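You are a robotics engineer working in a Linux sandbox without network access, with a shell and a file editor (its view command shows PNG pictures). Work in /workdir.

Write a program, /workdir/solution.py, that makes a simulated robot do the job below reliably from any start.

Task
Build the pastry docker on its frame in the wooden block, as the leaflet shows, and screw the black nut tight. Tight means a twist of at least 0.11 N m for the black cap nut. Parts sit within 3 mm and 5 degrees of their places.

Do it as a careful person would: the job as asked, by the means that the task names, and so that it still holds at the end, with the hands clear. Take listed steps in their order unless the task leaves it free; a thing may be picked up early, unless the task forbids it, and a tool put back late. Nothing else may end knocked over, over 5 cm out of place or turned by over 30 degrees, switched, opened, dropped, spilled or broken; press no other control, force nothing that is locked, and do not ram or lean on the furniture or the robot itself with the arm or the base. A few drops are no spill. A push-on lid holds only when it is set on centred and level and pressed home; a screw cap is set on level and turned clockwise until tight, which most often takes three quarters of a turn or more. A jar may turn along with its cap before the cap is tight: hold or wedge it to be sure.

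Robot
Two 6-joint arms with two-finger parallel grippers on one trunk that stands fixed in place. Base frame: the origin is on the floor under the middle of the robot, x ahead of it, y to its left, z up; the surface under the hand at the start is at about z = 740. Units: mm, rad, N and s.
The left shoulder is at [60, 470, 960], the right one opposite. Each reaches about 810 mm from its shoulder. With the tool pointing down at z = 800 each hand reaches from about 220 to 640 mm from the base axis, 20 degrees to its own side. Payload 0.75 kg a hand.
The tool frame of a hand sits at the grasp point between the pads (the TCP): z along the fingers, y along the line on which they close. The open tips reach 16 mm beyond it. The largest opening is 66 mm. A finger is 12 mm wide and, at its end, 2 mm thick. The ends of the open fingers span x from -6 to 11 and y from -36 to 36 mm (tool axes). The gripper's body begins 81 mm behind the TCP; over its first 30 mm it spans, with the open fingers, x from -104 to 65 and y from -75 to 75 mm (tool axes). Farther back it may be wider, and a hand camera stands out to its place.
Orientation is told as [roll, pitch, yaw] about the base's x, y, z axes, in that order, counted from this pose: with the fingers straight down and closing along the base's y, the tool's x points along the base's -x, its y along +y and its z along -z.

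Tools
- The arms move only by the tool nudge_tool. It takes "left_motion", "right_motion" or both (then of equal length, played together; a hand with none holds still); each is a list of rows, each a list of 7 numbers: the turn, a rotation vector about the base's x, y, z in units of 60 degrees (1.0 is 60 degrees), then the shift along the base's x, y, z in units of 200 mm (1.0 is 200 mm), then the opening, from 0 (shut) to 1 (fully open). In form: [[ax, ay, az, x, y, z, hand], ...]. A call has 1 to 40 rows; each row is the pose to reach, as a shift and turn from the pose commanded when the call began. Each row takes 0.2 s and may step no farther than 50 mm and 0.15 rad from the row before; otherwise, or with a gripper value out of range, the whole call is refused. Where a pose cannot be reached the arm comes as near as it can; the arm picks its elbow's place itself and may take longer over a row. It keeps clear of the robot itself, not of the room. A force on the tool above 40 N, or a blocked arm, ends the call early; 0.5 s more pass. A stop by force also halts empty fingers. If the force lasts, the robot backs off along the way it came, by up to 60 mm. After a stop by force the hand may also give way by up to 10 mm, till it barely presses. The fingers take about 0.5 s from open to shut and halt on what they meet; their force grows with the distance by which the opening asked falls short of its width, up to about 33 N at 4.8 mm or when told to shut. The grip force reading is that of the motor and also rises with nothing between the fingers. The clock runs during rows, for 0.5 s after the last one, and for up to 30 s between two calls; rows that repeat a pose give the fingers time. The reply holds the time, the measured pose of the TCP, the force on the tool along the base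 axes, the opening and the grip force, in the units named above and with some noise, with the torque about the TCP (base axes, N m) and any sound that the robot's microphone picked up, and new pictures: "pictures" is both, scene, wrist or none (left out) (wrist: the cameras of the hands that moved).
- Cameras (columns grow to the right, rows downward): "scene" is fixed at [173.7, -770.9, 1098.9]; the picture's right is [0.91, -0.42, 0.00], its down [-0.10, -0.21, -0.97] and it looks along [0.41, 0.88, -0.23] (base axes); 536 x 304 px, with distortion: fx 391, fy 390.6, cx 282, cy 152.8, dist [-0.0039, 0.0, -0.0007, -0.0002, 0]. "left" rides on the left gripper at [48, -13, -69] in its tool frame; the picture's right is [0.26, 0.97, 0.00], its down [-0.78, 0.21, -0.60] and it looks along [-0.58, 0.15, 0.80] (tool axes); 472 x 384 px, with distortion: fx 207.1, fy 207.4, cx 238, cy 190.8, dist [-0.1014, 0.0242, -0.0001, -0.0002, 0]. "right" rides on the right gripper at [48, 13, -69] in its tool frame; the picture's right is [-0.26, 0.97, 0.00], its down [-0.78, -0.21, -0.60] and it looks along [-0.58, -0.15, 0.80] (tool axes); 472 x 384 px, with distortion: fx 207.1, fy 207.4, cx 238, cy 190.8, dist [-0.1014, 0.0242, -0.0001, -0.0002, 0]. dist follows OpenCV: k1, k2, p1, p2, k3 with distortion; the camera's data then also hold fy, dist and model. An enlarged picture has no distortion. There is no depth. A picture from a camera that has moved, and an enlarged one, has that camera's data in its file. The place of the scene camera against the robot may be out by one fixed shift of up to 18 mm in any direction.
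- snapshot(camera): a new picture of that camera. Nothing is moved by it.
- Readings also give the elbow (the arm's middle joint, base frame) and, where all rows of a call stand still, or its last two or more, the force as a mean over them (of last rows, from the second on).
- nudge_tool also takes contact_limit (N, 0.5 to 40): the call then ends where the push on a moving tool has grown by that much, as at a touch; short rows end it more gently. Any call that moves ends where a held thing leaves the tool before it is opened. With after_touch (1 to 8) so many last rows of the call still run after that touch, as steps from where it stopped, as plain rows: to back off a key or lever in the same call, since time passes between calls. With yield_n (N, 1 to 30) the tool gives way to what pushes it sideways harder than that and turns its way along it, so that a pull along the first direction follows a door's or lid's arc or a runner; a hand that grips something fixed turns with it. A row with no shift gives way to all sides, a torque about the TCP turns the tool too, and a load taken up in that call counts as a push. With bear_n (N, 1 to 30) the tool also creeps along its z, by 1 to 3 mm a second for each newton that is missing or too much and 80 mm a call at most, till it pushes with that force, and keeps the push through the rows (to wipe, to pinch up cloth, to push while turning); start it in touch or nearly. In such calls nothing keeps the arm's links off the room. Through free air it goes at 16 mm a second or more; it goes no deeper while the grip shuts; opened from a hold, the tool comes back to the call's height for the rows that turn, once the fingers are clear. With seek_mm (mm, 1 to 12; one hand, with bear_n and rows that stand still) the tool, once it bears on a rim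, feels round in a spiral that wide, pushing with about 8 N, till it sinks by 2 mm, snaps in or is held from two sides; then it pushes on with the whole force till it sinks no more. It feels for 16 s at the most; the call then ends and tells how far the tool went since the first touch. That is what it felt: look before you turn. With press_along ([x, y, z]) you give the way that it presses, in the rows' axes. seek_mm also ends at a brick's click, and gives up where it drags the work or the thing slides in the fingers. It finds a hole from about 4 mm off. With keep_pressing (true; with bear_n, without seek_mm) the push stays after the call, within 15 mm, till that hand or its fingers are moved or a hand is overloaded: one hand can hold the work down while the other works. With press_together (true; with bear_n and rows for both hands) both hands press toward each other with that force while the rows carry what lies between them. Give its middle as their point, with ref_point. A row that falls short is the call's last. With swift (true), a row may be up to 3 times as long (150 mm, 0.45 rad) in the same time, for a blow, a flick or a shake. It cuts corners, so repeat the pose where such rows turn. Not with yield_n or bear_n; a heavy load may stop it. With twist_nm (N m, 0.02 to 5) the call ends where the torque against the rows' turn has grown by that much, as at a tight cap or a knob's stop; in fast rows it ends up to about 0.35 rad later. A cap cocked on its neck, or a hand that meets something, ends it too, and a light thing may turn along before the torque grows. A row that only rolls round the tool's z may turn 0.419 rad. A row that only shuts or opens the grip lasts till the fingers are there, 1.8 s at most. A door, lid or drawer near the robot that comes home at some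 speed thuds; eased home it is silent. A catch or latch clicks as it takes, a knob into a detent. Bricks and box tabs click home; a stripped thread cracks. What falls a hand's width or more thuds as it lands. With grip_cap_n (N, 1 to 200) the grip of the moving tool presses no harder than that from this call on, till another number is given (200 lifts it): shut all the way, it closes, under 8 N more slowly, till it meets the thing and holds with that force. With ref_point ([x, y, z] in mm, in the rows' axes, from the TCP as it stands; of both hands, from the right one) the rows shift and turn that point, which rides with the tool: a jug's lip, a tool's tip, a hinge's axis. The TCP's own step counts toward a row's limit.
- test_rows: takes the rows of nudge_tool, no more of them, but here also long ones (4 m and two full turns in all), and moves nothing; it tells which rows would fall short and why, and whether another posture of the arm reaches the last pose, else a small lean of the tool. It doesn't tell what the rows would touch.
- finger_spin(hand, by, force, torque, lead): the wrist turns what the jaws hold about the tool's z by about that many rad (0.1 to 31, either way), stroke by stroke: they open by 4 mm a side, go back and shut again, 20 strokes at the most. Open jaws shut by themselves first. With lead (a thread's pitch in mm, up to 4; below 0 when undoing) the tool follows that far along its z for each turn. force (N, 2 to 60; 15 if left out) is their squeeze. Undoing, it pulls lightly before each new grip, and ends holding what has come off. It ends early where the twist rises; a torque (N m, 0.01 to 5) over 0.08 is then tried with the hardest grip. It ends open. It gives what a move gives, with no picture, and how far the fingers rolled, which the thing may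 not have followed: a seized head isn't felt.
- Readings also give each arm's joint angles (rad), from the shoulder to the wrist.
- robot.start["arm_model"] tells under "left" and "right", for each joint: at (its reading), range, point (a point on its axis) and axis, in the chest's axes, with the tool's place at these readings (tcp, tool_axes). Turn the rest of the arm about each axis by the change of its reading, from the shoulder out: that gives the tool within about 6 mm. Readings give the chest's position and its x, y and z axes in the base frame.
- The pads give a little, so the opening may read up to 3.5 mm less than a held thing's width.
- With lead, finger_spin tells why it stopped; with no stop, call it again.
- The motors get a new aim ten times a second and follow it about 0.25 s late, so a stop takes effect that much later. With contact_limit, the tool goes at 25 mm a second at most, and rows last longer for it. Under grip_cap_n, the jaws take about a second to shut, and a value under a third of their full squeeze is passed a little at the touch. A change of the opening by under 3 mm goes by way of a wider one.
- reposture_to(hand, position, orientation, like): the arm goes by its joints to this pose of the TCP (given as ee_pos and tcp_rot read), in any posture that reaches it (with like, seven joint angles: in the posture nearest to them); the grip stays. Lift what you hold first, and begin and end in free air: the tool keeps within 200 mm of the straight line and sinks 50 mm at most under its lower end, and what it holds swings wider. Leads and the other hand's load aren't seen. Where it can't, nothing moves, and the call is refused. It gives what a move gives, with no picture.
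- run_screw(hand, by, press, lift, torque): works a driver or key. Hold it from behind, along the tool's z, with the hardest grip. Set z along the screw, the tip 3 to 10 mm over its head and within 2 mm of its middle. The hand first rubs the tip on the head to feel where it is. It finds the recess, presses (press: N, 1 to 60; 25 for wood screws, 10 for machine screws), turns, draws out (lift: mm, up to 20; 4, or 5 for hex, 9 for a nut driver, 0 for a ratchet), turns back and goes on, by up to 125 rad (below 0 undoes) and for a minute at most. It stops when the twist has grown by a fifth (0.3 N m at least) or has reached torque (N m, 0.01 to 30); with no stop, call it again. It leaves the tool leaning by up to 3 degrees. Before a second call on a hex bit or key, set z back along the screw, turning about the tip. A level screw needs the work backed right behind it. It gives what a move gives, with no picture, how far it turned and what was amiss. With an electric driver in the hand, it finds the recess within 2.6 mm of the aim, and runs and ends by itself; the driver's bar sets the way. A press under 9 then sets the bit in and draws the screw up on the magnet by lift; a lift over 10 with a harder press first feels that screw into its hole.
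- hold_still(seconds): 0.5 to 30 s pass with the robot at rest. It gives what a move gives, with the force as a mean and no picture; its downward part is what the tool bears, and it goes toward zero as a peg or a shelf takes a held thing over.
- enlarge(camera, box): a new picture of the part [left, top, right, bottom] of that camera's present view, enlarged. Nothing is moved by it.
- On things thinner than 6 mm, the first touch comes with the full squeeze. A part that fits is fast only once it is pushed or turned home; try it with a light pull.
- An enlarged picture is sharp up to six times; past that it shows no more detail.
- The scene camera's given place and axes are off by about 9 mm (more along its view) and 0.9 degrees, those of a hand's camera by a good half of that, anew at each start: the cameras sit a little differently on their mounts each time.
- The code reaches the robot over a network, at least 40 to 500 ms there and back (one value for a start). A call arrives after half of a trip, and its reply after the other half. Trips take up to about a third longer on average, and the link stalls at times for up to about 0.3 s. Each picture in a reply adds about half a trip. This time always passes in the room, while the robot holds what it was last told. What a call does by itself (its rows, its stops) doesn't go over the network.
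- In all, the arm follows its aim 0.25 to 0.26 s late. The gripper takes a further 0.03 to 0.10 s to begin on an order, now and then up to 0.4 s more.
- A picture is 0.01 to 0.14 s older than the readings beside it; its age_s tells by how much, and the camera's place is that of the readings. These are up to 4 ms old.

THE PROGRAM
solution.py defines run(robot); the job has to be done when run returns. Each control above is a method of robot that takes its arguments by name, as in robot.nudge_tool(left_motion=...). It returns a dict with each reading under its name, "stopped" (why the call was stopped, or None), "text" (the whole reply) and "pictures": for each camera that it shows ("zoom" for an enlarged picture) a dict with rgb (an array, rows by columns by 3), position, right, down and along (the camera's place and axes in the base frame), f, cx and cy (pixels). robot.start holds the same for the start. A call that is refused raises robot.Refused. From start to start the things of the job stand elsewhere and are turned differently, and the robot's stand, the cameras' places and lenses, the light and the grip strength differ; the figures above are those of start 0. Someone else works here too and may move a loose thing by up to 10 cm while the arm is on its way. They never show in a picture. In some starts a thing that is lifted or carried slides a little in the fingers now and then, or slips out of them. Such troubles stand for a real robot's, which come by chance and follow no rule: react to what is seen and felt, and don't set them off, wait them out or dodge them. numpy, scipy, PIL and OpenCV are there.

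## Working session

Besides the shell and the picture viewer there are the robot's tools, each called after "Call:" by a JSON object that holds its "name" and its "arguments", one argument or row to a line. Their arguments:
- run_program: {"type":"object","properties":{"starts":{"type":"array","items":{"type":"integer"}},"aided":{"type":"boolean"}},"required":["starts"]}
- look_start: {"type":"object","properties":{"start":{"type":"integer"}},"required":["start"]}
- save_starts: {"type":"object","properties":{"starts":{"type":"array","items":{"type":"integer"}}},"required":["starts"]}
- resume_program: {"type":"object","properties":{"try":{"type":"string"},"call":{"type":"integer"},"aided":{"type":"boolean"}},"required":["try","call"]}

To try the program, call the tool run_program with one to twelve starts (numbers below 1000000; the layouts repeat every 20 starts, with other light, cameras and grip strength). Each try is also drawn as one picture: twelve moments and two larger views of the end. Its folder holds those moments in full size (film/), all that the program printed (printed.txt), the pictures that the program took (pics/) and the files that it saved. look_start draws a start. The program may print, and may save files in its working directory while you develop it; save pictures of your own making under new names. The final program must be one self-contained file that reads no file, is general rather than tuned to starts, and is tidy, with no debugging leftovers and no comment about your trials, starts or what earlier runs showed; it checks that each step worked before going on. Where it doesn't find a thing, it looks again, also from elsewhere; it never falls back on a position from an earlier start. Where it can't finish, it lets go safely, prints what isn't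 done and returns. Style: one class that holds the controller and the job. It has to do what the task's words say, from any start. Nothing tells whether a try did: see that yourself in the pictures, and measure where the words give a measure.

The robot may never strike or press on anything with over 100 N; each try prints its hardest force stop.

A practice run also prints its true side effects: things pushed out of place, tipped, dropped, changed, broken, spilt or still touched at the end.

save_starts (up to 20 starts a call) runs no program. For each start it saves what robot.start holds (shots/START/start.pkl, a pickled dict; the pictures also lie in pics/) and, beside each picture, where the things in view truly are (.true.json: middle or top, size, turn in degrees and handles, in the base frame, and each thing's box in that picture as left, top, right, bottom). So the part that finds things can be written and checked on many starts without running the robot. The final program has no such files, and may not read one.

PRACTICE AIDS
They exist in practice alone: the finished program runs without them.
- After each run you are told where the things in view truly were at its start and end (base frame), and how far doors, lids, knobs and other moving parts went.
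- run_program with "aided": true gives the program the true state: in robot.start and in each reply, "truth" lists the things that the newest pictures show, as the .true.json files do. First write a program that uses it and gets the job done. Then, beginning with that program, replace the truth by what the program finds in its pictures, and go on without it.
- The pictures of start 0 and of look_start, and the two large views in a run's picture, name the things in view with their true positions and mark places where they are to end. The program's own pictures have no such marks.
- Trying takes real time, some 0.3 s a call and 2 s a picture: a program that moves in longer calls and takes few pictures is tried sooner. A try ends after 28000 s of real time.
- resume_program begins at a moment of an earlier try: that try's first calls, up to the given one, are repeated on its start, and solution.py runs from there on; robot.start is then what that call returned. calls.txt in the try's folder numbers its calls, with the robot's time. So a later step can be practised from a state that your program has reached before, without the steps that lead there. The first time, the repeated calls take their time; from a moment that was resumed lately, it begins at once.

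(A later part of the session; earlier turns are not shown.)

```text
[126 202s] settle [-1.61  1.7  -2.3 ] [0.19 0.25 0.2 ]
[127 203s] settle [-0.54  0.55 -0.58] [0.02 0.   0.06]
[130 205s] seen nut [561.04 263.56 773.18] axis [ 0.48 -0.8 ] score 0.72
[130 205s]    TRUE black cap nut [567.0, 275.0, 780.0] tilt 0 yaw -90.0
[130 205s] held [4.22 0.93 5.67] axis [-0.41 -0.   -0.91] width 24.4
[134 212s] scan [('wheel', [621.0, 265.0]), ('wheel', [508.0, 184.0]), ('nut', [578.0, 251.0])]
DROP nut 56 {'name': 'black cap nut', 'centre': [572.0, 268.0, 762.0], 'size': [26.0, 26.0, 17.0], 'yaw': -112.0, 'tilt': 90, 'foot_top_z': [745.0, 779.0]}
[136 216s] seen nut [565.83 256.48 759.8 ] axis [0.32 0.03] score 0.58
[136 216s]    TRUE black cap nut [572.0, 268.0, 762.0] tilt 90 yaw -112.0
[138 220s] seen nut [568.98 255.26 755.67] axis [-0.31  1.22] score 0.37
[138 220s]    TRUE black cap nut [572.0, 268.0, 762.0] tilt 90 yaw -112.0
[140 226s] seen nut [567.48 258.42 760.42] axis [-0.41  0.92] score 0.4
[140 226s]    TRUE black cap nut [572.0, 268.0, 762.0] tilt 90 yaw -112.0
[142 230s] seen nut [567.71 256.16 757.33] axis [-0.84  0.37] score 0.35
[142 230s]    TRUE black cap nut [572.0, 268.0, 762.0] tilt 90 yaw -112.0

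start 3: the program ran to its end; ended at 176 s after 99 calls; force stops 0; side effects: none; picture: runs/019_start3/film.png
truly, at the start (base frame, mm): spiked wheel middle [508.0, 210.0, 754.0], turned -90.0 degrees; red spacer middle [648.0, -198.0, 754.0], turned -99.0 degrees; spiked wheel middle [533.0, -190.0, 754.0], turned -87.0 degrees; red spacer middle [621.0, 205.0, 754.0], turned -90.0 degrees; spiked wheel middle [616.0, 292.0, 754.0], turned -70.0 degrees; red spacer middle [515.0, -277.0, 754.0], turned -99.0 degrees; spiked wheel middle [625.0, -286.0, 754.0], turned -92.0 degrees; black cap nut middle [511.0, 298.0, 757.0], turned -90.0 degrees; docker frame middle [536.0, -13.0, 817.0], turned -90.0 degrees; wooden assembly block middle [536.0, 0.0, 783.0], turned -90.0 degrees; yellow cutting board middle [581.0, -238.0, 744.0], turned -99.0 degrees; yellow cutting board middle [566.0, 250.0, 744.0], turned -90.0 degrees
truly, at the end (base frame, mm): spiked wheel middle [508.0, 210.0, 754.0], turned -90.0 degrees; red spacer middle [648.0, -198.0, 754.0], turned -99.0 degrees; spiked wheel middle [533.0, -190.0, 754.0], turned -87.0 degrees; red spacer middle [438.0, 89.0, 750.0], turned -132.0 degrees; spiked wheel middle [616.0, 292.0, 754.0], turned -70.0 degrees; red spacer middle [515.0, -277.0, 754.0], turned -99.0 degrees; spiked wheel middle [625.0, -286.0, 754.0], turned -92.0 degrees; black cap nut middle [570.0, 262.0, 757.0], turned -124.0 degrees; yellow cutting board middle [566.0, 250.0, 744.0], turned -90.0 degrees; wooden assembly block middle [536.0, 0.0, 783.0], turned -90.0 degrees; docker frame middle [536.0, -13.0, 817.0], turned -90.0 degrees; yellow cutting board middle [581.0, -238.0, 744.0], turned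 -99.0 degrees; docker leaflet middle [828.0, 1.0, 873.0], turned -88.0 degrees
 -0.91] width 17.7
  [67] nudge_tool: heard: thud
[69 116s] scan [('wheel', [621.0, 292.0]), ('wheel', [508.0, 208.0]), ('spacer', [434.0, 86.0]), ('nut', [510.0, 298.0])]
DROP spacer 114 {'name': 'red spacer', 'centre': [438.0, 89.0, 750.0], 'size': [19.0, 19.0, 10.0], 'yaw': -132.0, 'tilt': 90, 'foot_top_z': [737.0, 762.0]}
[71 119s] seen spacer [436.48  84.63 740.69] axis [ 0.09 -0.14] score 0.26
[71 119s]    TRUE red spacer [438.0, 89.0, 750.0] tilt 90 yaw -132.0
[73 124s] seen spacer [435.14  86.39 744.13] axis [ 0.08 -0.07] score 0.11
[73 124s]    TRUE red spacer [438.0, 89.0, 750.0] tilt 90 yaw -132.0
[75 130s] seen spacer [435.07  78.21 735.92] axis [ 0.12 -0.05] score 0.14
[75 130s]    TRUE red spacer [438.0, 89.0, 750.0] tilt 90 yaw -132.0
[77 134s] seen spacer [434.83  88.2  743.85] axis [-0.07 -0.03] score 0.15
[77 134s]    TRUE red spacer [438.0, 89.0, 750.0] tilt 90 yaw -132.0
[79 138s] scan [('wheel', [619.0, 288.0]), ('wheel', [505.0, 204.0]), ('nut', [510.0, 296.0])]
[80 138s] seen nut [506.16 296.85 750.87] axis [ 0.97 -0.39] score 0.73
[80 138s]    TRUE black cap nut [511.0, 298.0, 757.0] tilt 0 yaw -90.0
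[83 144s] seen nut [506.23 296.41 750.46] axis [ 0.77 -0.12] score 0.69
[83 144s]    TRUE black cap nut [511.0, 298.0, 757.0] tilt 0 yaw -90.0
[83 144s] calibration [-0.   -0.3   0.21  0.46  1.21 -1.77  0.18 -0.18  0.02] rms 0.57
[84 146s] settle [-0.45  0.15 -0.36] [ 0.39 -0.04 -0.33]
[87 149s] seen nut [506.01 297.18 774.28] axis [ 0.85 -0.26] score 0.68
[87 149s]    TRUE black cap nut [511.0, 298.0, 781.0] tilt 0 yaw -90.0
[87 149s] held [ 3.82 -0.13  4.53] axis [-0.42 -0.   -0.91] width 24.4
[91 158s] scan [('wheel', [616.0, 290.0]), ('wheel', [505.0, 206.0]), ('spacer', [434.0, 87.0]), ('nut', [571.0, 258.0])]
DROP nut 78 {'name': 'black cap nut', 'centre': [570.0, 262.0, 757.0], 'size': [26.0, 26.0, 17.0], 'yaw': -124.0, 'tilt': 180, 'foot_top_z': [749.0, 766.0]}
[93 162s] seen nut [565.35 260.28 753.48] axis [0.62 0.07] score 0.59
[93 162s]    TRUE black cap nut [570.0, 262.0, 757.0] tilt 180 yaw -124.0
[95 166s] seen nut [565.96 261.09 753.47] axis [0.92 1.61] score 0.59
[95 166s]    TRUE black cap nut [570.0, 262.0, 757.0] tilt 180 yaw -124.0
[97 172s] seen nut [565.71 258.36 752.13] axis [-0.07  0.56] score 0.52
[97 172s]    TRUE black cap nut [570.0, 262.0, 757.0] tilt 180 yaw -124.0
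[99 176s] seen nut [566.32 260.14 753.01] axis [1.09 1.47] score 0.59
[99 176s]    TRUE black cap nut [570.0, 262.0, 757.0] tilt 180 yaw -124.0

start 4: the program ran to its end; ended at 213 s after 133 calls; force stops 0; side effects: none; picture: runs/019_start4/film.png
truly, at the start (base frame, mm): spiked wheel middle [507.0, 217.0, 754.0], turned -94.0 degrees; red spacer middle [627.0, -182.0, 754.0], turned -90.0 degrees; spiked wheel middle [512.0, -193.0, 754.0], turned -78.0 degrees; red spacer middle [619.0, 205.0, 754.0], turned -94.0 degrees; spiked wheel middle [620.0, 292.0, 754.0], turned -74.0 degrees; red spacer middle [507.0, -281.0, 754.0], turned -90.0 degrees; spiked wheel middle [617.0, -272.0, 754.0], turned -83.0 degrees; black cap nut middle [515.0, 305.0, 757.0], turned -94.0 degrees; docker frame middle [536.0, -13.0, 817.0], turned -90.0 degrees; wooden assembly block middle [536.0, 0.0, 783.0], turned -90.0 degrees; yellow cutting board middle [567.0, 253.0, 744.0], turned -94.0 degrees
truly, at the end (base frame, mm): spiked wheel middle [507.0, 217.0, 754.0], turned -94.0 degrees; red spacer middle [627.0, -182.0, 754.0], turned -90.0 degrees; spiked wheel middle [512.0, -193.0, 754.0], turned -78.0 degrees; red spacer middle [370.0, 138.0, 745.0], turned -154.0 degrees; spiked wheel middle [620.0, 292.0, 754.0], turned -74.0 degrees; red spacer middle [507.0, -281.0, 754.0], turned -90.0 degrees; spiked wheel middle [617.0, -272.0, 754.0], turned -83.0 degrees; black cap nut middle [571.0, 248.0, 762.0], turned -114.0 degrees; yellow cutting board middle [567.0, 253.0, 744.0], turned -94.0 degrees; wooden assembly block middle [536.0, 0.0, 783.0], turned -90.0 degrees; docker frame middle [536.0, -13.0, 817.0], turned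 -90.0 degrees; yellow cutting board middle [567.0, -232.0, 744.0], turned -90.0 degrees; docker leaflet middle [819.0, 7.0, 873.0], turned -94.0 degrees
08.0])]
[100 155s] seen nut [523.96 310.33 751.19] axis [ 0.65 -0.67] score 0.79
[100 155s]    TRUE black cap nut [515.0, 305.0, 757.0] tilt 0 yaw -94.0
[103 161s] seen nut [524.62 310.05 750.72] axis [ 0.16 -0.23] score 0.71
[103 161s]    TRUE black cap nut [515.0, 305.0, 757.0] tilt 0 yaw -94.0
[103 161s] calibration [ 0.    0.13 -0.31 -2.   -1.66  0.6  -0.47  0.06 -0.06] rms 0.73
[104 163s] settle [-0.54  0.14 -0.37] [ 0.21  0.07 -0.02]
[107 166s] seen nut [522.97 311.36 772.75] axis [ 0.44 -0.4 ] score 0.76
[107 166s]    TRUE black cap nut [515.0, 306.0, 780.0] tilt 0 yaw -93.0
[107 166s] held [ 4.7  -0.44  4.07] axis [-0.41 -0.01 -0.91] width 24.2
[111 174s] scan [('wheel', [634.0, 297.0]), ('wheel', [518.0, 220.0]), ('nut', [564.0, 261.0])]
DROP nut 69 {'name': 'black cap nut', 'centre': [553.0, 256.0, 757.0], 'size': [26.0, 26.0, 17.0], 'yaw': -97.0, 'tilt': 0, 'foot_top_z': [749.0, 766.0]}
[113 178s] scan [('wheel', [635.0, 297.0]), ('wheel', [518.0, 220.0]), ('nut', [564.0, 260.0])]
[114 178s] seen nut [561.45 262.48 750.77] axis [ 0.44 -0.64] score 0.77
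[114 178s]    TRUE black cap nut [553.0, 256.0, 757.0] tilt 0 yaw -97.0
[117 184s] seen nut [561.39 262.11 750.65] axis [ 0.46 -0.55] score 0.76
[117 184s]    TRUE black cap nut [553.0, 256.0, 757.0] tilt 0 yaw -97.0
[117 184s] calibration [ 0.    0.13 -0.31 -2.   -1.66  0.56 -0.46  0.06 -0.06] rms 0.71
[118 186s] settle [ 0.08  0.39 -0.3 ] [-0.13  0.07  0.09]
[121 188s] seen nut [560.99 262.69 772.91] axis [ 0.22 -0.84] score 0.76
[121 188s]    TRUE black cap nut [552.0, 256.0, 780.0] tilt 0 yaw -97.0
[121 188s] held [ 3.16 -0.3   4.17] axis [-0.41 -0.01 -0.91] width 24.5
[125 195s] scan [('wheel', [635.0, 296.0]), ('wheel', [519.0, 220.0]), ('nut', [588.0, 251.0])]
DROP nut 87 {'name': 'black cap nut', 'centre': [571.0, 248.0, 762.0], 'size': [26.0, 26.0, 17.0], 'yaw': -114.0, 'tilt': 90, 'foot_top_z': [746.0, 778.0]}
[127 199s] seen nut [577.41 255.24 758.06] axis [ 0.06 -0.15] score 0.47
[127 199s]    TRUE black cap nut [571.0, 248.0, 762.0] tilt 90 yaw -114.0
[129 203s] seen nut [580.58 254.26 755.77] axis [-0.62  0.72] score 0.35
[129 203s]    TRUE black cap nut [571.0, 248.0, 762.0] tilt 90 yaw -114.0
[131 209s] seen nut [589.08 242.48 732.02] axis [-1.39  0.57] score 0.37
[131 209s]    TRUE black cap nut [571.0, 248.0, 762.0] tilt 90 yaw -114.0
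[133 213s] seen nut [586.8  253.7  747.62] axis [-0.42 -1.12] score 0.25
[133 213s]    TRUE black cap nut [571.0, 248.0, 762.0] tilt 90 yaw -114.0

start 5: the program ran to its end; ended at 237 s after 134 calls; force stops 0; side effects: none; picture: runs/019_start5/film.png
truly, at the start (base frame, mm): spiked wheel middle [511.0, 197.0, 754.0], turned -89.0 degrees; red spacer middle [625.0, -182.0, 754.0], turned -85.0 degrees; spiked wheel middle [511.0, -202.0, 754.0], turned -73.0 degrees; red spacer middle [624.0, 195.0, 754.0], turned -89.0 degrees; spiked wheel middle [617.0, 282.0, 754.0], turned -69.0 degrees; red spacer middle [513.0, -290.0, 754.0], turned -85.0 degrees; spiked wheel middle [622.0, -273.0, 754.0], turned -78.0 degrees; black cap nut middle [512.0, 285.0, 757.0], turned -89.0 degrees; docker frame middle [536.0, -13.0, 817.0], turned -90.0 degrees; yellow cutting board middle [569.0, -237.0, 744.0], turned -85.0 degrees; wooden assembly block middle [536.0, 0.0, 783.0], turned -90.0 degrees; yellow cutting board middle [568.0, 238.0, 744.0], turned -89.0 degrees
truly, at the end (base frame, mm): spiked wheel middle [511.0, 197.0, 754.0], turned -89.0 degrees; red spacer middle [625.0, -182.0, 754.0], turned -85.0 degrees; spiked wheel middle [511.0, -202.0, 754.0], turned -73.0 degrees; red spacer middle [402.0, 142.0, 745.0], turned 175.0 degrees; spiked wheel middle [617.0, 282.0, 754.0], turned -68.0 degrees; red spacer middle [513.0, -290.0, 754.0], turned -85.0 degrees; spiked wheel middle [622.0, -273.0, 754.0], turned -78.0 degrees; black cap nut middle [584.0, 274.0, 762.0], turned -114.0 degrees; yellow cutting board middle [568.0, 238.0, 744.0], turned -89.0 degrees; wooden assembly block middle [536.0, 0.0, 783.0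], turned -90.0 degrees; docker frame middle [536.0, -13.0, 817.0], turned -90.0 degrees; yellow cutting board middle [569.0, -237.0, 744.0], turned -85.0 degrees; docker leaflet middle [836.0, 29.0, 873.0], turned -90.0 degrees
nut [512.61 262.44 750.39] axis [ 0.7  -0.25] score 0.8
[101 174s]    TRUE black cap nut [512.0, 285.0, 757.0] tilt 0 yaw -89.0
[104 181s] seen nut [512.23 262.21 750.15] axis [ 0.69 -0.27] score 0.76
[104 181s]    TRUE black cap nut [512.0, 285.0, 757.0] tilt 0 yaw -89.0
[104 181s] calibration [-0.   -0.02 -0.51  6.96 -1.55  1.75  0.72 -0.07  0.02] rms 0.51
[105 183s] settle [-0.67 -1.15 -0.72] [ 0.07  0.1  -0.21]
[108 186s] seen nut [511.53 261.32 773.72] axis [ 0.48 -0.91] score 0.76
[108 186s]    TRUE black cap nut [511.0, 284.0, 781.0] tilt 1 yaw -89.0
[108 186s] held [3.62 0.77 5.42] axis [-0.41 -0.02 -0.91] width 24.7
[112 195s] scan [('wheel', [622.0, 253.0]), ('wheel', [510.0, 171.0]), ('nut', [561.0, 260.0])]
DROP nut 61 {'name': 'black cap nut', 'centre': [558.0, 287.0, 757.0], 'size': [26.0, 26.0, 17.0], 'yaw': -87.0, 'tilt': 0, 'foot_top_z': [749.0, 766.0]}
[114 199s] scan [('wheel', [623.0, 254.0]), ('wheel', [510.0, 170.0]), ('nut', [562.0, 262.0])]
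[115 199s] seen nut [558.31 262.36 750.69] axis [ 0.79 -0.29] score 0.77
[115 199s]    TRUE black cap nut [558.0, 287.0, 757.0] tilt 0 yaw -87.0
[118 206s] seen nut [558.72 262.1  750.57] axis [ 0.62 -0.41] score 0.78
[118 206s]    TRUE black cap nut [558.0, 287.0, 757.0] tilt 0 yaw -87.0
[118 206s] calibration [-0.   -0.   -0.49  6.96 -1.57  1.74  0.72 -0.08  0.02] rms 0.5
[119 208s] settle [ 0.69 -0.17  0.14] [-0.18 -0.13  0.  ]
[122 211s] seen nut [558.64 260.53 773.83] axis [-0.28 -0.51] score 0.73
[122 211s]    TRUE black cap nut [558.0, 285.0, 781.0] tilt 0 yaw -88.0
[122 211s] held [2.76 0.72 4.85] axis [-0.4  -0.01 -0.91] width 24.5
  [124] nudge_tool: heard: thud
[126 218s] scan [('wheel', [625.0, 255.0]), ('wheel', [510.0, 171.0]), ('nut', [595.0, 244.0])]
DROP nut 112 {'name': 'black cap nut', 'centre': [584.0, 274.0, 762.0], 'size': [26.0, 26.0, 17.0], 'yaw': -114.0, 'tilt': 90, 'foot_top_z': [746.0, 778.0]}
[128 222s] seen nut [584.27 247.92 758.15] axis [ 0.09 -0.13] score 0.47
[128 222s]    TRUE black cap nut [584.0, 274.0, 762.0] tilt 90 yaw -114.0
[130 226s] seen nut [590.56 250.91 748.91] axis [-0.11 -0.11] score 0.31
[130 226s]    TRUE black cap nut [584.0, 274.0, 762.0] tilt 90 yaw -114.0
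[132 232s] seen nut [585.82 246.52 754.83] axis [-0.19  0.4 ] score 0.3
[132 232s]    TRUE black cap nut [584.0, 274.0, 762.0] tilt 90 yaw -114.0
[134 237s] seen nut [589.16 248.52 751.4 ] axis [-0.44  0.57] score 0.36
[134 237s]    TRUE black cap nut [584.0, 274.0, 762.0] tilt 90 yaw -114.0

start 6: the program ran to its end; ended at 321 s after 181 calls; force stops 0; side effects: none; picture: runs/019_start6/film.png
truly, at the start (base frame, mm): spiked wheel middle [509.0, 213.0, 754.0], turned -89.0 degrees; red spacer middle [626.0, -200.0, 754.0], turned -90.0 degrees; spiked wheel middle [511.0, -210.0, 754.0], turned -78.0 degrees; red spacer middle [622.0, 211.0, 754.0], turned -89.0 degrees; spiked wheel middle [615.0, 298.0, 754.0], turned -69.0 degrees; red spacer middle [506.0, -298.0, 754.0], turned -90.0 degrees; spiked wheel middle [616.0, -290.0, 754.0], turned -83.0 degrees; black cap nut middle [510.0, 301.0, 757.0], turned -89.0 degrees; docker frame middle [536.0, -13.0, 817.0], turned -90.0 degrees; wooden assembly block middle [536.0, 0.0, 783.0], turned -90.0 degrees; yellow cutting board middle [566.0, -250.0, 744.0], turned -90.0 degrees; yellow cutting board middle [566.0, 255.0, 744.0], turned -89.0 degrees
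truly, at the end (base frame, mm): spiked wheel middle [509.0, 213.0, 754.0], turned -89.0 degrees; red spacer middle [626.0, -200.0, 754.0], turned -90.0 degrees; spiked wheel middle [511.0, -210.0, 754.0], turned -78.0 degrees; spiked wheel middle [615.0, 298.0, 754.0], turned -69.0 degrees; red spacer middle [506.0, -298.0, 754.0], turned -90.0 degrees; spiked wheel middle [616.0, -290.0, 754.0], turned -83.0 degrees; black cap nut middle [553.0, 259.0, 757.0], turned -78.0 degrees; yellow cutting board middle [566.0, 255.0, 744.0], turned -89.0 degrees; yellow cutting board middle [566.0, -250.0, 744.0], turned -90.0 degrees; wooden assembly block middle [536.0, 0.0, 783.0], turned -90.0 degrees; docker frame middle [536.0, -13.0, 817.0], turned -90.0 degrees
2 5.8 ] axis [-0.41 -0.01 -0.91] width 24.7
[147 261s] scan [('wheel', [628.0, 299.0]), ('wheel', [519.0, 211.0]), ('nut', [563.0, 258.0])]
DROP nut 83 {'name': 'black cap nut', 'centre': [553.0, 259.0, 757.0], 'size': [26.0, 26.0, 17.0], 'yaw': -78.0, 'tilt': 0, 'foot_top_z': [749.0, 766.0]}
[149 265s] scan [('wheel', [630.0, 300.0]), ('wheel', [519.0, 211.0])]
[151 270s] scan []
[153 274s] scan [('wheel', [628.0, 299.0]), ('wheel', [519.0, 212.0]), ('nut', [563.0, 259.0])]
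[155 278s] scan [('wheel', [628.0, 299.0]), ('wheel', [518.0, 211.0]), ('nut', [564.0, 261.0])]
[156 278s] seen nut [558.57 260.33 752.21] axis [1.01 0.34] score 0.81
[156 278s]    TRUE black cap nut [553.0, 259.0, 757.0] tilt 0 yaw -78.0
[159 284s] seen nut [558.42 260.34 751.54] axis [ 1.01 -0.15] score 0.76
[159 284s]    TRUE black cap nut [553.0, 259.0, 757.0] tilt 0 yaw -78.0
[159 284s] calibration [-0.   -0.17 -0.12 -0.6  -1.41 -1.79 -0.19  0.02  0.03] rms 0.7
[160 287s] settle [-0.3   0.35 -0.14] [-0.    0.27 -0.11]
[163 290s] seen nut [559.08 258.87 777.56] axis [ 0.15 -0.64] score 0.64
[163 290s]    TRUE black cap nut [553.0, 257.0, 783.0] tilt 0 yaw -79.0
[163 290s] held [3.15 0.41 4.65] axis [-0.42 -0.   -0.91] width 24.9
  [165] nudge_tool: heard: thud
[167 297s] scan [('wheel', [628.0, 300.0]), ('wheel', [519.0, 211.0]), ('nut', [564.0, 256.0])]
DROP nut 122 {'name': 'black cap nut', 'centre': [554.0, 257.0, 757.0], 'size': [26.0, 26.0, 17.0], 'yaw': -79.0, 'tilt': 0, 'foot_top_z': [749.0, 766.0]}
[169 301s] scan [('wheel', [629.0, 301.0]), ('wheel', [518.0, 211.0]), ('nut', [566.0, 257.0])]
[170 301s] seen nut [559.57 258.44 752.35] axis [1.02 0.22] score 0.78
[170 301s]    TRUE black cap nut [554.0, 257.0, 757.0] tilt 0 yaw -79.0
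[173 308s] seen nut [559.71 258.49 752.16] axis [ 0.95 -0.14] score 0.77
[173 308s]    TRUE black cap nut [554.0, 257.0, 757.0] tilt 0 yaw -79.0
[173 308s] calibration [-0.   -0.17 -0.11 -0.6  -1.42 -1.78 -0.19  0.01  0.03] rms 0.68
[174 310s] settle [ 0.02 -0.44  0.58] [-0.28 -0.   -0.03]
[177 313s] seen nut [561.75 260.23 775.73] axis [ 0.51 -0.3 ] score 0.69
[177 313s]    TRUE black cap nut [555.0, 258.0, 781.0] tilt 0 yaw -79.0
[177 313s] held [2.4  0.43 5.18] axis [-0.41 -0.   -0.91] width 24.9
[181 321s] scan [('wheel', [629.0, 298.0]), ('wheel', [519.0, 211.0]), ('nut', [564.0, 258.0])]
DROP nut 70 {'name': 'black cap nut', 'centre': [553.0, 259.0, 757.0], 'size': [26.0, 26.0, 17.0], 'yaw': -78.0, 'tilt': 0, 'foot_top_z': [749.0, 766.0]}

start 8: the program ran to its end; ended at 331 s after 217 calls; force stops 1, the hardest at 40 N; side effects: none; picture: runs/019_start8/film.png
truly, at the start (base frame, mm): spiked wheel middle [508.0, 210.0, 754.0], turned -90.0 degrees; red spacer middle [653.0, -212.0, 754.0], turned -104.0 degrees; spiked wheel middle [539.0, -194.0, 754.0], turned -92.0 degrees; red spacer middle [621.0, 205.0, 754.0], turned -90.0 degrees; spiked wheel middle [616.0, 292.0, 754.0], turned -70.0 degrees; red spacer middle [513.0, -279.0, 754.0], turned -104.0 degrees; spiked wheel middle [622.0, -297.0, 754.0], turned -97.0 degrees; black cap nut middle [511.0, 298.0, 757.0], turned -90.0 degrees; docker frame middle [536.0, -13.0, 817.0], turned -90.0 degrees; yellow cutting board middle [583.0, -246.0, 744.0], turned -104.0 degrees; wooden assembly block middle [536.0, 0.0, 783.0], turned -90.0 degrees
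truly, at the end (base frame, mm): spiked wheel middle [508.0, 210.0, 754.0], turned -90.0 degrees; red spacer middle [652.0, -212.0, 754.0], turned -103.0 degrees; spiked wheel middle [539.0, -194.0, 754.0], turned -92.0 degrees; red spacer middle [406.0, 118.0, 745.0], turned -159.0 degrees; spiked wheel middle [616.0, 292.0, 754.0], turned -70.0 degrees; red spacer middle [375.0, -14.0, 745.0], turned -74.0 degrees; spiked wheel middle [622.0, -297.0, 754.0], turned -97.0 degrees; black cap nut middle [511.0, 298.0, 757.0], turned -90.0 degrees; yellow cutting board middle [583.0, -246.0, 744.0], turned -104.0 degrees; docker frame middle [537.0, -13.0, 817.0], turned -90.0 degrees; wooden assembly block middle [537.0, 0.0, 783.0], turned -90.0 degrees; docker leaflet middle [832.0, 26.0, 873.0], turned -93.0 degrees; yellow cutting board middle [566.0, 250.0, 744.0], turned -90.0 degrees
el', [611.0, -296.0]), ('spacer', [643.0, -208.0])]
[194 297s] seen spacer [ 641.03 -208.52  747.43] axis [ 0.28 -0.01] score 0.63
[194 297s]    TRUE red spacer [652.0, -212.0, 754.0] tilt 0 yaw -103.0
  [195] nudge_tool: stops so far: 1, the hardest at 40 N
  [196] nudge_tool: stops so far: 1, the hardest at 40 N
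[197 302s] seen spacer [ 640.75 -208.84  747.77] axis [0.86 0.04] score 0.77
[197 302s]    TRUE red spacer [652.0, -212.0, 754.0] tilt 0 yaw -103.0
[197 302s] calibration [ 0.    0.11 -0.46  0.7   2.1  -3.32 -0.04  0.01 -0.05] rms 0.27
  [198] nudge_tool: stops so far: 1, the hardest at 40 N
[198 304s] settle [ -5.3   -0.65 -17.43] [-0.66  1.33  0.66]
  [199] nudge_tool: stops so far: 1, the hardest at 40 N
[199 306s] settle [ -5.91  -1.91 -18.13] [-0.85  1.38  0.7 ]
  [200] nudge_tool: stops so far: 1, the hardest at 40 N
[200 307s] settle [ 1.17  0.39 -9.36] [-0.48  0.11  0.77]
  [201] nudge_tool: stops so far: 1, the hardest at 40 N
[201 308s] settle [ -3.85  -0.78 -15.43] [-0.48  1.15  0.6 ]
  [202] nudge_tool: stops so far: 1, the hardest at 40 N
  [203] nudge_tool: stops so far: 1, the hardest at 40 N
  [204] nudge_tool: stops so far: 1, the hardest at 40 N
  [205] nudge_tool: stops so far: 1, the hardest at 40 N
[206 315s] scan [('wheel', [612.0, -296.0]), ('spacer', [643.0, -208.0])]
[207 315s] seen spacer [ 641.14 -208.54  747.6 ] axis [ 0.23 -0.02] score 0.64
[207 315s]    TRUE red spacer [652.0, -212.0, 754.0] tilt 0 yaw -103.0
  [208] nudge_tool: stops so far: 1, the hardest at 40 N
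  [209] nudge_tool: stops so far: 1, the hardest at 40 N
[210 321s] seen spacer [ 640.66 -208.51  747.89] axis [ 0.81 -0.05] score 0.76
[210 321s]    TRUE red spacer [652.0, -212.0, 754.0] tilt 0 yaw -103.0
[210 321s] calibration [ 0.    0.12 -0.42  0.72  2.07 -3.45 -0.03  0.02 -0.05] rms 0.29
  [211] nudge_tool: stops so far: 1, the hardest at 40 N
[211 323s] settle [ -4.33  -2.56 -17.48] [-0.96  1.19  0.4 ]
  [212] nudge_tool: stops so far: 1, the hardest at 40 N
[212 325s] settle [ -5.75  -2.19 -17.77] [-0.83  1.55  0.3 ]
  [213] nudge_tool: stops so far: 1, the hardest at 40 N
[213 326s] settle [ -2.48  -0.52 -13.68] [-0.38  0.98  0.41]
  [214] nudge_tool: stops so far: 1, the hardest at 40 N
[214 327s] settle [ -3.89  -1.38 -17.08] [-0.52  1.05  0.47]
  [215] nudge_tool: stops so far: 1, the hardest at 40 N
  [216] nudge_tool: stops so far: 1, the hardest at 40 N
  [217] nudge_tool: stops so far: 1, the hardest at 40 N
a spacer could not be picked up

start 9: the program ran to its end; ended at 288 s after 176 calls; force stops 0; side effects: none; picture: runs/019_start9/film.png
truly, at the start (base frame, mm): spiked wheel middle [509.0, 210.0, 754.0], turned -95.0 degrees; red spacer middle [633.0, -199.0, 754.0], turned -94.0 degrees; spiked wheel middle [518.0, -201.0, 754.0], turned -82.0 degrees; red spacer middle [621.0, 194.0, 754.0], turned -95.0 degrees; spiked wheel middle [624.0, 282.0, 754.0], turned -75.0 degrees; red spacer middle [507.0, -288.0, 754.0], turned -94.0 degrees; spiked wheel middle [617.0, -288.0, 754.0], turned -87.0 degrees; black cap nut middle [520.0, 297.0, 757.0], turned -95.0 degrees; docker frame middle [536.0, -13.0, 817.0], turned -90.0 degrees; wooden assembly block middle [536.0, 0.0, 783.0], turned -90.0 degrees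; yellow cutting board middle [570.0, -244.0, 744.0], turned -94.0 degrees
truly, at the end (base frame, mm): spiked wheel middle [509.0, 210.0, 754.0], turned -95.0 degrees; red spacer middle [633.0, -199.0, 754.0], turned -94.0 degrees; spiked wheel middle [518.0, -201.0, 754.0], turned -82.0 degrees; red spacer middle [400.0, 114.0, 745.0], turned -150.0 degrees; spiked wheel middle [620.0, 280.0, 754.0], turned -73.0 degrees; red spacer middle [507.0, -288.0, 754.0], turned -94.0 degrees; spiked wheel middle [617.0, -288.0, 754.0], turned -87.0 degrees; black cap nut middle [573.0, 252.0, 762.0], turned -112.0 degrees; yellow cutting board middle [570.0, 244.0, 744.0], turned -95.0 degrees; wooden assembly block middle [536.0, 0.0, 783.0], turned -90.0 degrees; docker frame middle [536.0, -13.0, 817.0], turned -90.0 degrees; yellow cutting board middle [570.0, -244.0, 744.0], turned -94.0 degrees; docker leaflet middle [836.0, 24.0, 873.0], turned -93.0 degrees
[598.0, 245.0])]
[143 230s] seen nut [594.81 245.99 751.09] axis [ 0.19 -0.56] score 0.77
[143 230s]    TRUE black cap nut [596.0, 242.0, 757.0] tilt 0 yaw -98.0
[146 236s] seen nut [595.17 245.8  750.66] axis [-0.57 -0.14] score 0.67
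[146 236s]    TRUE black cap nut [596.0, 242.0, 757.0] tilt 0 yaw -98.0
[146 236s] calibration [-0.    0.04 -0.35 -1.26  1.44 -1.22 -0.19  0.16 -0.01] rms 0.5
[147 238s] settle [ 0.45 -0.43  0.84] [-0.03  0.14  0.09]
[150 240s] seen nut [594.36 247.34 773.48] axis [-0.39 -0.93] score 0.69
[150 240s]    TRUE black cap nut [595.0, 243.0, 780.0] tilt 0 yaw -98.0
[150 240s] held [2.05 0.23 3.62] axis [-0.4  -0.01 -0.92] width 24.5
[154 249s] scan [('wheel', [626.0, 283.0]), ('wheel', [511.0, 210.0]), ('nut', [560.0, 260.0])]
DROP nut 95 {'name': 'black cap nut', 'centre': [558.0, 257.0, 757.0], 'size': [26.0, 26.0, 17.0], 'yaw': -97.0, 'tilt': 0, 'foot_top_z': [749.0, 766.0]}
[156 253s] scan [('wheel', [625.0, 284.0]), ('wheel', [509.0, 210.0]), ('nut', [559.0, 259.0])]
[157 253s] seen nut [556.79 260.78 750.61] axis [ 0.15 -0.51] score 0.69
[157 253s]    TRUE black cap nut [558.0, 257.0, 757.0] tilt 0 yaw -97.0
[160 258s] seen nut [556.65 260.85 750.66] axis [ 0.09 -0.41] score 0.72
[160 258s]    TRUE black cap nut [558.0, 257.0, 757.0] tilt 0 yaw -97.0
[160 258s] calibration [-0.    0.04 -0.36 -1.26  1.44 -1.22 -0.19  0.17 -0.01] rms 0.48
[161 261s] settle [ 0.55  0.28 -0.39] [ 0.1  -0.21 -0.02]
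[164 263s] seen nut [556.37 260.76 774.12] axis [-0.25 -0.91] score 0.71
[164 263s]    TRUE black cap nut [558.0, 257.0, 781.0] tilt 0 yaw -97.0
[164 263s] held [3.6  0.27 5.16] axis [-0.4  -0.02 -0.92] width 24.5
[168 270s] scan [('wheel', [625.0, 283.0]), ('wheel', [510.0, 211.0]), ('nut', [584.0, 252.0])]
DROP nut 97 {'name': 'black cap nut', 'centre': [573.0, 252.0, 762.0], 'size': [26.0, 26.0, 17.0], 'yaw': -112.0, 'tilt': 90, 'foot_top_z': [746.0, 778.0]}
[170 274s] seen nut [571.34 256.21 759.58] axis [-0.09 -1.03] score 0.52
[170 274s]    TRUE black cap nut [573.0, 252.0, 762.0] tilt 90 yaw -112.0
[172 277s] seen nut [575.94 256.24 754.02] axis [ 0.05 -0.15] score 0.3
[172 277s]    TRUE black cap nut [573.0, 252.0, 762.0] tilt 90 yaw -112.0
[174 283s] seen nut [572.05 258.69 759.82] axis [-1.07 -0.47] score 0.34
[174 283s]    TRUE black cap nut [573.0, 252.0, 762.0] tilt 90 yaw -112.0
[176 288s] seen nut [576.38 256.48 753.89] axis [-0.32  0.17] score 0.3
[176 288s]    TRUE black cap nut [573.0, 252.0, 762.0] tilt 90 yaw -112.0

start 10: the program ran to its end; ended at 272 s after 146 calls; force stops 0; side effects: none; picture: runs/019_start10/film.png
truly, at the start (base frame, mm): spiked wheel middle [507.0, 209.0, 754.0], turned -97.0 degrees; red spacer middle [632.0, -197.0, 754.0], turned -92.0 degrees; spiked wheel middle [517.0, -202.0, 754.0], turned -80.0 degrees; red spacer middle [618.0, 191.0, 754.0], turned -97.0 degrees; spiked wheel middle [623.0, 278.0, 754.0], turned -77.0 degrees; red spacer middle [508.0, -290.0, 754.0], turned -92.0 degrees; spiked wheel middle [618.0, -286.0, 754.0], turned -85.0 degrees; black cap nut middle [520.0, 296.0, 757.0], turned -97.0 degrees; docker frame middle [536.0, -13.0, 817.0], turned -90.0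 degrees; wooden assembly block middle [536.0, 0.0, 783.0], turned -90.0 degrees; yellow cutting board middle [570.0, -244.0, 744.0], turned -92.0 degrees
truly, at the end (base frame, mm): spiked wheel middle [507.0, 209.0, 754.0], turned -97.0 degrees; red spacer middle [632.0, -197.0, 754.0], turned -92.0 degrees; spiked wheel middle [517.0, -202.0, 754.0], turned -80.0 degrees; spiked wheel middle [623.0, 278.0, 754.0], turned -77.0 degrees; red spacer middle [508.0, -290.0, 754.0], turned -92.0 degrees; spiked wheel middle [618.0, -286.0, 754.0], turned -85.0 degrees; black cap nut middle [523.0, 274.0, 757.0], turned -126.0 degrees; yellow cutting board middle [569.0, 242.0, 744.0], turned -97.0 degrees; wooden assembly block middle [536.0, 0.0, 783.0], turned -90.0 degrees; docker frame middle [536.0, -13.0, 817.0], turned -90.0 degrees; yellow cutting board middle [570.0, -244.0, 744.0], turned -92.0 degrees; docker leaflet middle [847.0, 37.0, 873.0], turned -89.0 degrees
'nut', [565.0, 259.0])]
[113 208s] seen nut [561.46 259.69 752.15] axis [0.22 0.28] score 0.72
[113 208s]    TRUE black cap nut [560.0, 260.0, 757.0] tilt 0 yaw -98.0
[116 214s] seen nut [561.12 259.73 752.42] axis [0.4 0.7] score 0.78
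[116 214s]    TRUE black cap nut [560.0, 260.0, 757.0] tilt 0 yaw -98.0
[116 214s] calibration [-0.    0.05 -0.74 -0.15  0.78 -0.21 -0.14 -0.34  0.02] rms 0.49
[117 217s] settle [ 0.76 -0.55 -0.13] [-0.21  0.01 -0.07]
[120 220s] seen nut [562.85 258.7  773.62] axis [-0.22  0.12] score 0.73
[120 220s]    TRUE black cap nut [561.0, 259.0, 779.0] tilt 0 yaw -98.0
[120 220s] held [ 2.57 -0.04  6.3 ] axis [-0.4   0.   -0.92] width 24.3
[124 228s] scan [('wheel', [632.0, 276.0]), ('wheel', [512.0, 205.0]), ('nut', [572.0, 255.0])]
DROP nut 81 {'name': 'black cap nut', 'centre': [565.0, 257.0, 757.0], 'size': [26.0, 26.0, 17.0], 'yaw': -98.0, 'tilt': 0, 'foot_top_z': [749.0, 766.0]}
[126 232s] scan [('wheel', [634.0, 277.0]), ('wheel', [511.0, 204.0]), ('nut', [571.0, 255.0])]
[127 232s] seen nut [566.29 257.02 752.96] axis [0.54 0.07] score 0.73
[127 232s]    TRUE black cap nut [565.0, 257.0, 757.0] tilt 0 yaw -98.0
[130 239s] seen nut [566.49 257.01 752.77] axis [0.44 0.57] score 0.79
[130 239s]    TRUE black cap nut [565.0, 257.0, 757.0] tilt 0 yaw -98.0
[130 239s] calibration [-0.    0.05 -0.73 -0.15  0.77 -0.21 -0.14 -0.35  0.02] rms 0.48
[131 241s] settle [0.93 0.47 0.34] [-0.11 -0.16 -0.16]
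[134 244s] seen nut [565.89 256.85 774.31] axis [ 0.21 -0.23] score 0.74
[134 244s]    TRUE black cap nut [564.0, 256.0, 779.0] tilt 0 yaw -98.0
[134 244s] held [ 2.07 -0.05  4.62] axis [-0.4  -0.   -0.92] width 24.4
[138 252s] scan [('wheel', [632.0, 277.0]), ('wheel', [512.0, 205.0]), ('nut', [530.0, 273.0])]
DROP nut 58 {'name': 'black cap nut', 'centre': [523.0, 274.0, 757.0], 'size': [26.0, 26.0, 17.0], 'yaw': -126.0, 'tilt': 180, 'foot_top_z': [749.0, 766.0]}
[140 256s] seen nut [525.18 274.47 755.67] axis [0.59 0.54] score 0.68
[140 256s]    TRUE black cap nut [523.0, 274.0, 757.0] tilt 180 yaw -126.0
[142 260s] seen nut [525.8  274.5  755.62] axis [0.53 1.47] score 0.69
[142 260s]    TRUE black cap nut [523.0, 274.0, 757.0] tilt 180 yaw -126.0
[144 267s] seen nut [525.25 273.95 755.46] axis [0.47 0.25] score 0.64
[144 267s]    TRUE black cap nut [523.0, 274.0, 757.0] tilt 180 yaw -126.0
[146 271s] seen nut [525.31 274.19 755.96] axis [0.62 1.36] score 0.72
[146 271s]    TRUE black cap nut [523.0, 274.0, 757.0] tilt 180 yaw -126.0

start 12: the program ran to its end; ended at 225 s after 128 calls; force stops 0; side effects: none; picture: runs/019_start12/film.png
truly, at the start (base frame, mm): spiked wheel middle [508.0, 210.0, 754.0], turned -90.0 degrees; red spacer middle [625.0, -179.0, 754.0], turned -88.0 degrees; spiked wheel middle [510.0, -193.0, 754.0], turned -76.0 degrees; red spacer middle [621.0, 205.0, 754.0], turned -90.0 degrees; spiked wheel middle [616.0, 292.0, 754.0], turned -70.0 degrees; red spacer middle [509.0, -281.0, 754.0], turned -88.0 degrees; spiked wheel middle [618.0, -269.0, 754.0], turned -81.0 degrees; black cap nut middle [511.0, 298.0, 757.0], turned -90.0 degrees; docker frame middle [536.0, -13.0, 817.0], turned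 -90.0 degrees; yellow cutting board middle [567.0, -231.0, 744.0], turned -88.0 degrees; wooden assembly block middle [536.0, 0.0, 783.0], turned -90.0 degrees
truly, at the end (base frame, mm): spiked wheel middle [508.0, 210.0, 754.0], turned -90.0 degrees; red spacer middle [625.0, -179.0, 754.0], turned -88.0 degrees; spiked wheel middle [510.0, -193.0, 754.0], turned -76.0 degrees; red spacer middle [373.0, 135.0, 745.0], turned -117.0 degrees; spiked wheel middle [616.0, 292.0, 754.0], turned -70.0 degrees; red spacer middle [509.0, -281.0, 754.0], turned -88.0 degrees; spiked wheel middle [618.0, -269.0, 754.0], turned -81.0 degrees; black cap nut middle [563.0, 244.0, 757.0], turned -138.0 degrees; yellow cutting board middle [566.0, 250.0, 744.0], turned -90.0 degrees; wooden assembly block middle [536.0, 0.0, 783.0], turned -90.0 degrees; docker frame middle [536.0, -13.0, 817.0], turned -90.0 degrees; yellow cutting board middle [567.0, -231.0, 744.0], turned -88.0 degrees; docker leaflet middle [824.0, -55.0, 873.0], turned -91.0 degrees
tilt 180 yaw -153.0
[96 165s] seen spacer [467.81 122.65 741.7 ] axis [ 0.09 -0.15] score 0.85
[96 165s]    TRUE red spacer [460.0, 113.0, 745.0] tilt 180 yaw -153.0
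[96 165s] calibration [ 0.    0.31 -0.65 -4.    0.61 -1.15  0.35  0.21  0.05] rms 0.75
[97 167s] settle [-1.56  2.05 -2.06] [0.39 0.08 0.1 ]
[98 168s] settle [-0.55  0.27  0.24] [ 0.06 -0.03  0.12]
[101 171s] seen spacer [466.96 123.99 763.29] axis [ 0.33 -0.37] score 0.73
[101 171s]    TRUE red spacer [458.0, 115.0, 766.0] tilt 179 yaw -152.0
[101 171s] held [5.23 0.2  1.2 ] axis [-0.41  0.   -0.91] width 17.4
[105 181s] scan [('wheel', [638.0, 303.0]), ('wheel', [524.0, 218.0]), ('spacer', [380.0, 143.0]), ('nut', [526.0, 309.0])]
DROP spacer 53 {'name': 'red spacer', 'centre': [373.0, 135.0, 745.0], 'size': [19.0, 19.0, 10.0], 'yaw': -117.0, 'tilt': 0, 'foot_top_z': [740.0, 750.0]}
[107 185s] scan [('wheel', [628.0, 301.0]), ('wheel', [516.0, 216.0]), ('nut', [519.0, 309.0])]
[108 185s] seen nut [514.85 309.49 751.41] axis [ 0.85 -0.33] score 0.73
[108 185s]    TRUE black cap nut [511.0, 298.0, 757.0] tilt 0 yaw -90.0
[111 191s] seen nut [515.13 309.06 750.6 ] axis [ 0.66 -0.4 ] score 0.75
[111 191s]    TRUE black cap nut [511.0, 298.0, 757.0] tilt 0 yaw -90.0
[111 191s] calibration [ 0.    0.29 -0.55 -4.    0.55 -1.17  0.35  0.18  0.05] rms 0.74
[112 194s] settle [-1.48  0.68 -0.67] [0.02 0.38 0.33]
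[113 195s] settle [-0.63  0.17 -0.06] [-0.08  0.06  0.2 ]
[116 198s] seen nut [516.08 310.29 774.16] axis [-0.01 -0.99] score 0.8
[116 198s]    TRUE black cap nut [513.0, 299.0, 781.0] tilt 0 yaw -90.0
[116 198s] held [4.35 0.3  4.25] axis [-0.41 -0.01 -0.91] width 24.6
[120 206s] scan [('wheel', [626.0, 303.0]), ('wheel', [515.0, 219.0]), ('nut', [574.0, 253.0])]
DROP nut 104 {'name': 'black cap nut', 'centre': [563.0, 244.0, 757.0], 'size': [26.0, 26.0, 17.0], 'yaw': -138.0, 'tilt': 180, 'foot_top_z': [749.0, 766.0]}
[122 210s] seen nut [569.73 256.4  752.86] axis [0.3  0.46] score 0.57
[122 210s]    TRUE black cap nut [563.0, 244.0, 757.0] tilt 180 yaw -138.0
[124 214s] seen nut [568.1  256.32 755.36] axis [1.74 1.69] score 0.72
[124 214s]    TRUE black cap nut [563.0, 244.0, 757.0] tilt 180 yaw -138.0
[126 221s] seen nut [568.73 256.42 753.39] axis [ 0.3  -0.07] score 0.62
[126 221s]    TRUE black cap nut [563.0, 244.0, 757.0] tilt 180 yaw -138.0
[128 225s] seen nut [568.55 256.8  754.33] axis [1.07 1.19] score 0.72
[128 225s]    TRUE black cap nut [563.0, 244.0, 757.0] tilt 180 yaw -138.0

start 13: the program ran to its end; ended at 221 s after 133 calls; force stops 0; side effects: none; picture: runs/019_start13/film.png
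truly, at the start (base frame, mm): spiked wheel middle [508.0, 210.0, 754.0], turned -90.0 degrees; red spacer middle [626.0, -200.0, 754.0], turned -90.0 degrees; spiked wheel middle [511.0, -210.0, 754.0], turned -78.0 degrees; red spacer middle [621.0, 205.0, 754.0], turned -90.0 degrees; spiked wheel middle [616.0, 292.0, 754.0], turned -70.0 degrees; red spacer middle [506.0, -298.0, 754.0], turned -90.0 degrees; spiked wheel middle [616.0, -290.0, 754.0], turned -83.0 degrees; black cap nut middle [511.0, 298.0, 757.0], turned -90.0 degrees; docker frame middle [536.0, -13.0, 817.0], turned -90.0 degrees; wooden assembly block middle [536.0, 0.0, 783.0], turned -90.0 degrees; yellow cutting board middle [566.0, -250.0, 744.0], turned -90.0 degrees
truly, at the end (base frame, mm): spiked wheel middle [508.0, 210.0, 754.0], turned -90.0 degrees; red spacer middle [626.0, -200.0, 754.0], turned -90.0 degrees; spiked wheel middle [511.0, -210.0, 754.0], turned -78.0 degrees; red spacer middle [456.0, 88.0, 745.0], turned -87.0 degrees; spiked wheel middle [616.0, 292.0, 754.0], turned -70.0 degrees; red spacer middle [506.0, -298.0, 754.0], turned -90.0 degrees; spiked wheel middle [616.0, -290.0, 754.0], turned -83.0 degrees; black cap nut middle [582.0, 257.0, 757.0], turned -132.0 degrees; yellow cutting board middle [566.0, 250.0, 744.0], turned -90.0 degrees; wooden assembly block middle [536.0, 0.0, 783.0], turned -90.0 degrees; docker frame middle [536.0, -13.0, 817.0], turned -90.0 degrees; yellow cutting board middle [566.0, -250.0, 744.0], turned -90.0 degrees; docker leaflet middle [809.0, 19.0, 873.0], turned -95.0 degrees
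] tilt 0 yaw -90.0
[102 167s] seen nut [498.73 300.33 751.18] axis [ 0.11 -0.35] score 0.75
[102 167s]    TRUE black cap nut [511.0, 298.0, 757.0] tilt 0 yaw -90.0
[102 167s] calibration [-0.   -0.06  0.06 -0.49  3.66 -2.31  0.23  0.75  0.03] rms 0.86
[103 169s] settle [-2.1   0.87 -1.13] [ 0.16  0.02 -0.21]
[104 171s] settle [-0.74  0.56 -0.23] [-0.11  0.11  0.33]
[107 174s] seen nut [496.77 299.57 776.07] axis [ 0.47 -0.47] score 0.81
[107 174s]    TRUE black cap nut [509.0, 297.0, 782.0] tilt 1 yaw -90.0
[107 174s] held [4.3  0.84 5.27] axis [-0.41 -0.01 -0.91] width 24.5
  [109] nudge_tool: heard: thud
[111 182s] scan [('wheel', [610.0, 293.0]), ('wheel', [498.0, 209.0]), ('spacer', [443.0, 92.0]), ('nut', [563.0, 260.0])]
DROP nut 107 {'name': 'black cap nut', 'centre': [572.0, 260.0, 757.0], 'size': [26.0, 26.0, 17.0], 'yaw': -91.0, 'tilt': 0, 'foot_top_z': [749.0, 766.0]}
[113 186s] scan [('wheel', [609.0, 294.0]), ('wheel', [498.0, 208.0]), ('nut', [563.0, 261.0])]
[114 186s] seen nut [559.63 261.93 751.26] axis [ 0.62 -0.29] score 0.79
[114 186s]    TRUE black cap nut [572.0, 260.0, 757.0] tilt 0 yaw -91.0
[117 192s] seen nut [559.64 261.95 751.23] axis [ 0.08 -0.62] score 0.82
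[117 192s]    TRUE black cap nut [572.0, 260.0, 757.0] tilt 0 yaw -91.0
[117 192s] calibration [-0.   -0.06  0.06 -0.49  3.65 -2.31  0.23  0.75  0.03] rms 0.83
[118 194s] settle [ 0.9   0.72 -0.22] [ 0.25 -0.08 -0.04]
[121 197s] seen nut [558.9  263.08 772.43] axis [-0.17 -0.76] score 0.76
[121 197s]    TRUE black cap nut [571.0, 261.0, 778.0] tilt 0 yaw -91.0
[121 197s] held [2.94 0.91 5.97] axis [-0.4  -0.01 -0.91] width 24.5
[125 204s] scan [('wheel', [609.0, 293.0]), ('wheel', [499.0, 209.0]), ('spacer', [443.0, 93.0]), ('nut', [577.0, 256.0])]
DROP nut 84 {'name': 'black cap nut', 'centre': [582.0, 257.0, 757.0], 'size': [26.0, 26.0, 17.0], 'yaw': -132.0, 'tilt': 180, 'foot_top_z': [749.0, 766.0]}
[127 207s] seen nut [570.82 258.31 754.11] axis [0.91 0.43] score 0.67
[127 207s]    TRUE black cap nut [582.0, 257.0, 757.0] tilt 180 yaw -132.0
[129 211s] seen nut [570.52 258.46 755.21] axis [0.9  2.09] score 0.76
[129 211s]    TRUE black cap nut [582.0, 257.0, 757.0] tilt 180 yaw -132.0
[131 217s] seen nut [569.93 257.48 754.1 ] axis [0.16 0.03] score 0.68
[131 217s]    TRUE black cap nut [582.0, 257.0, 757.0] tilt 180 yaw -132.0
[133 221s] seen nut [570.28 258.62 754.92] axis [1.3 1.2] score 0.73
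[133 221s]    TRUE black cap nut [582.0, 257.0, 757.0] tilt 180 yaw -132.0
```

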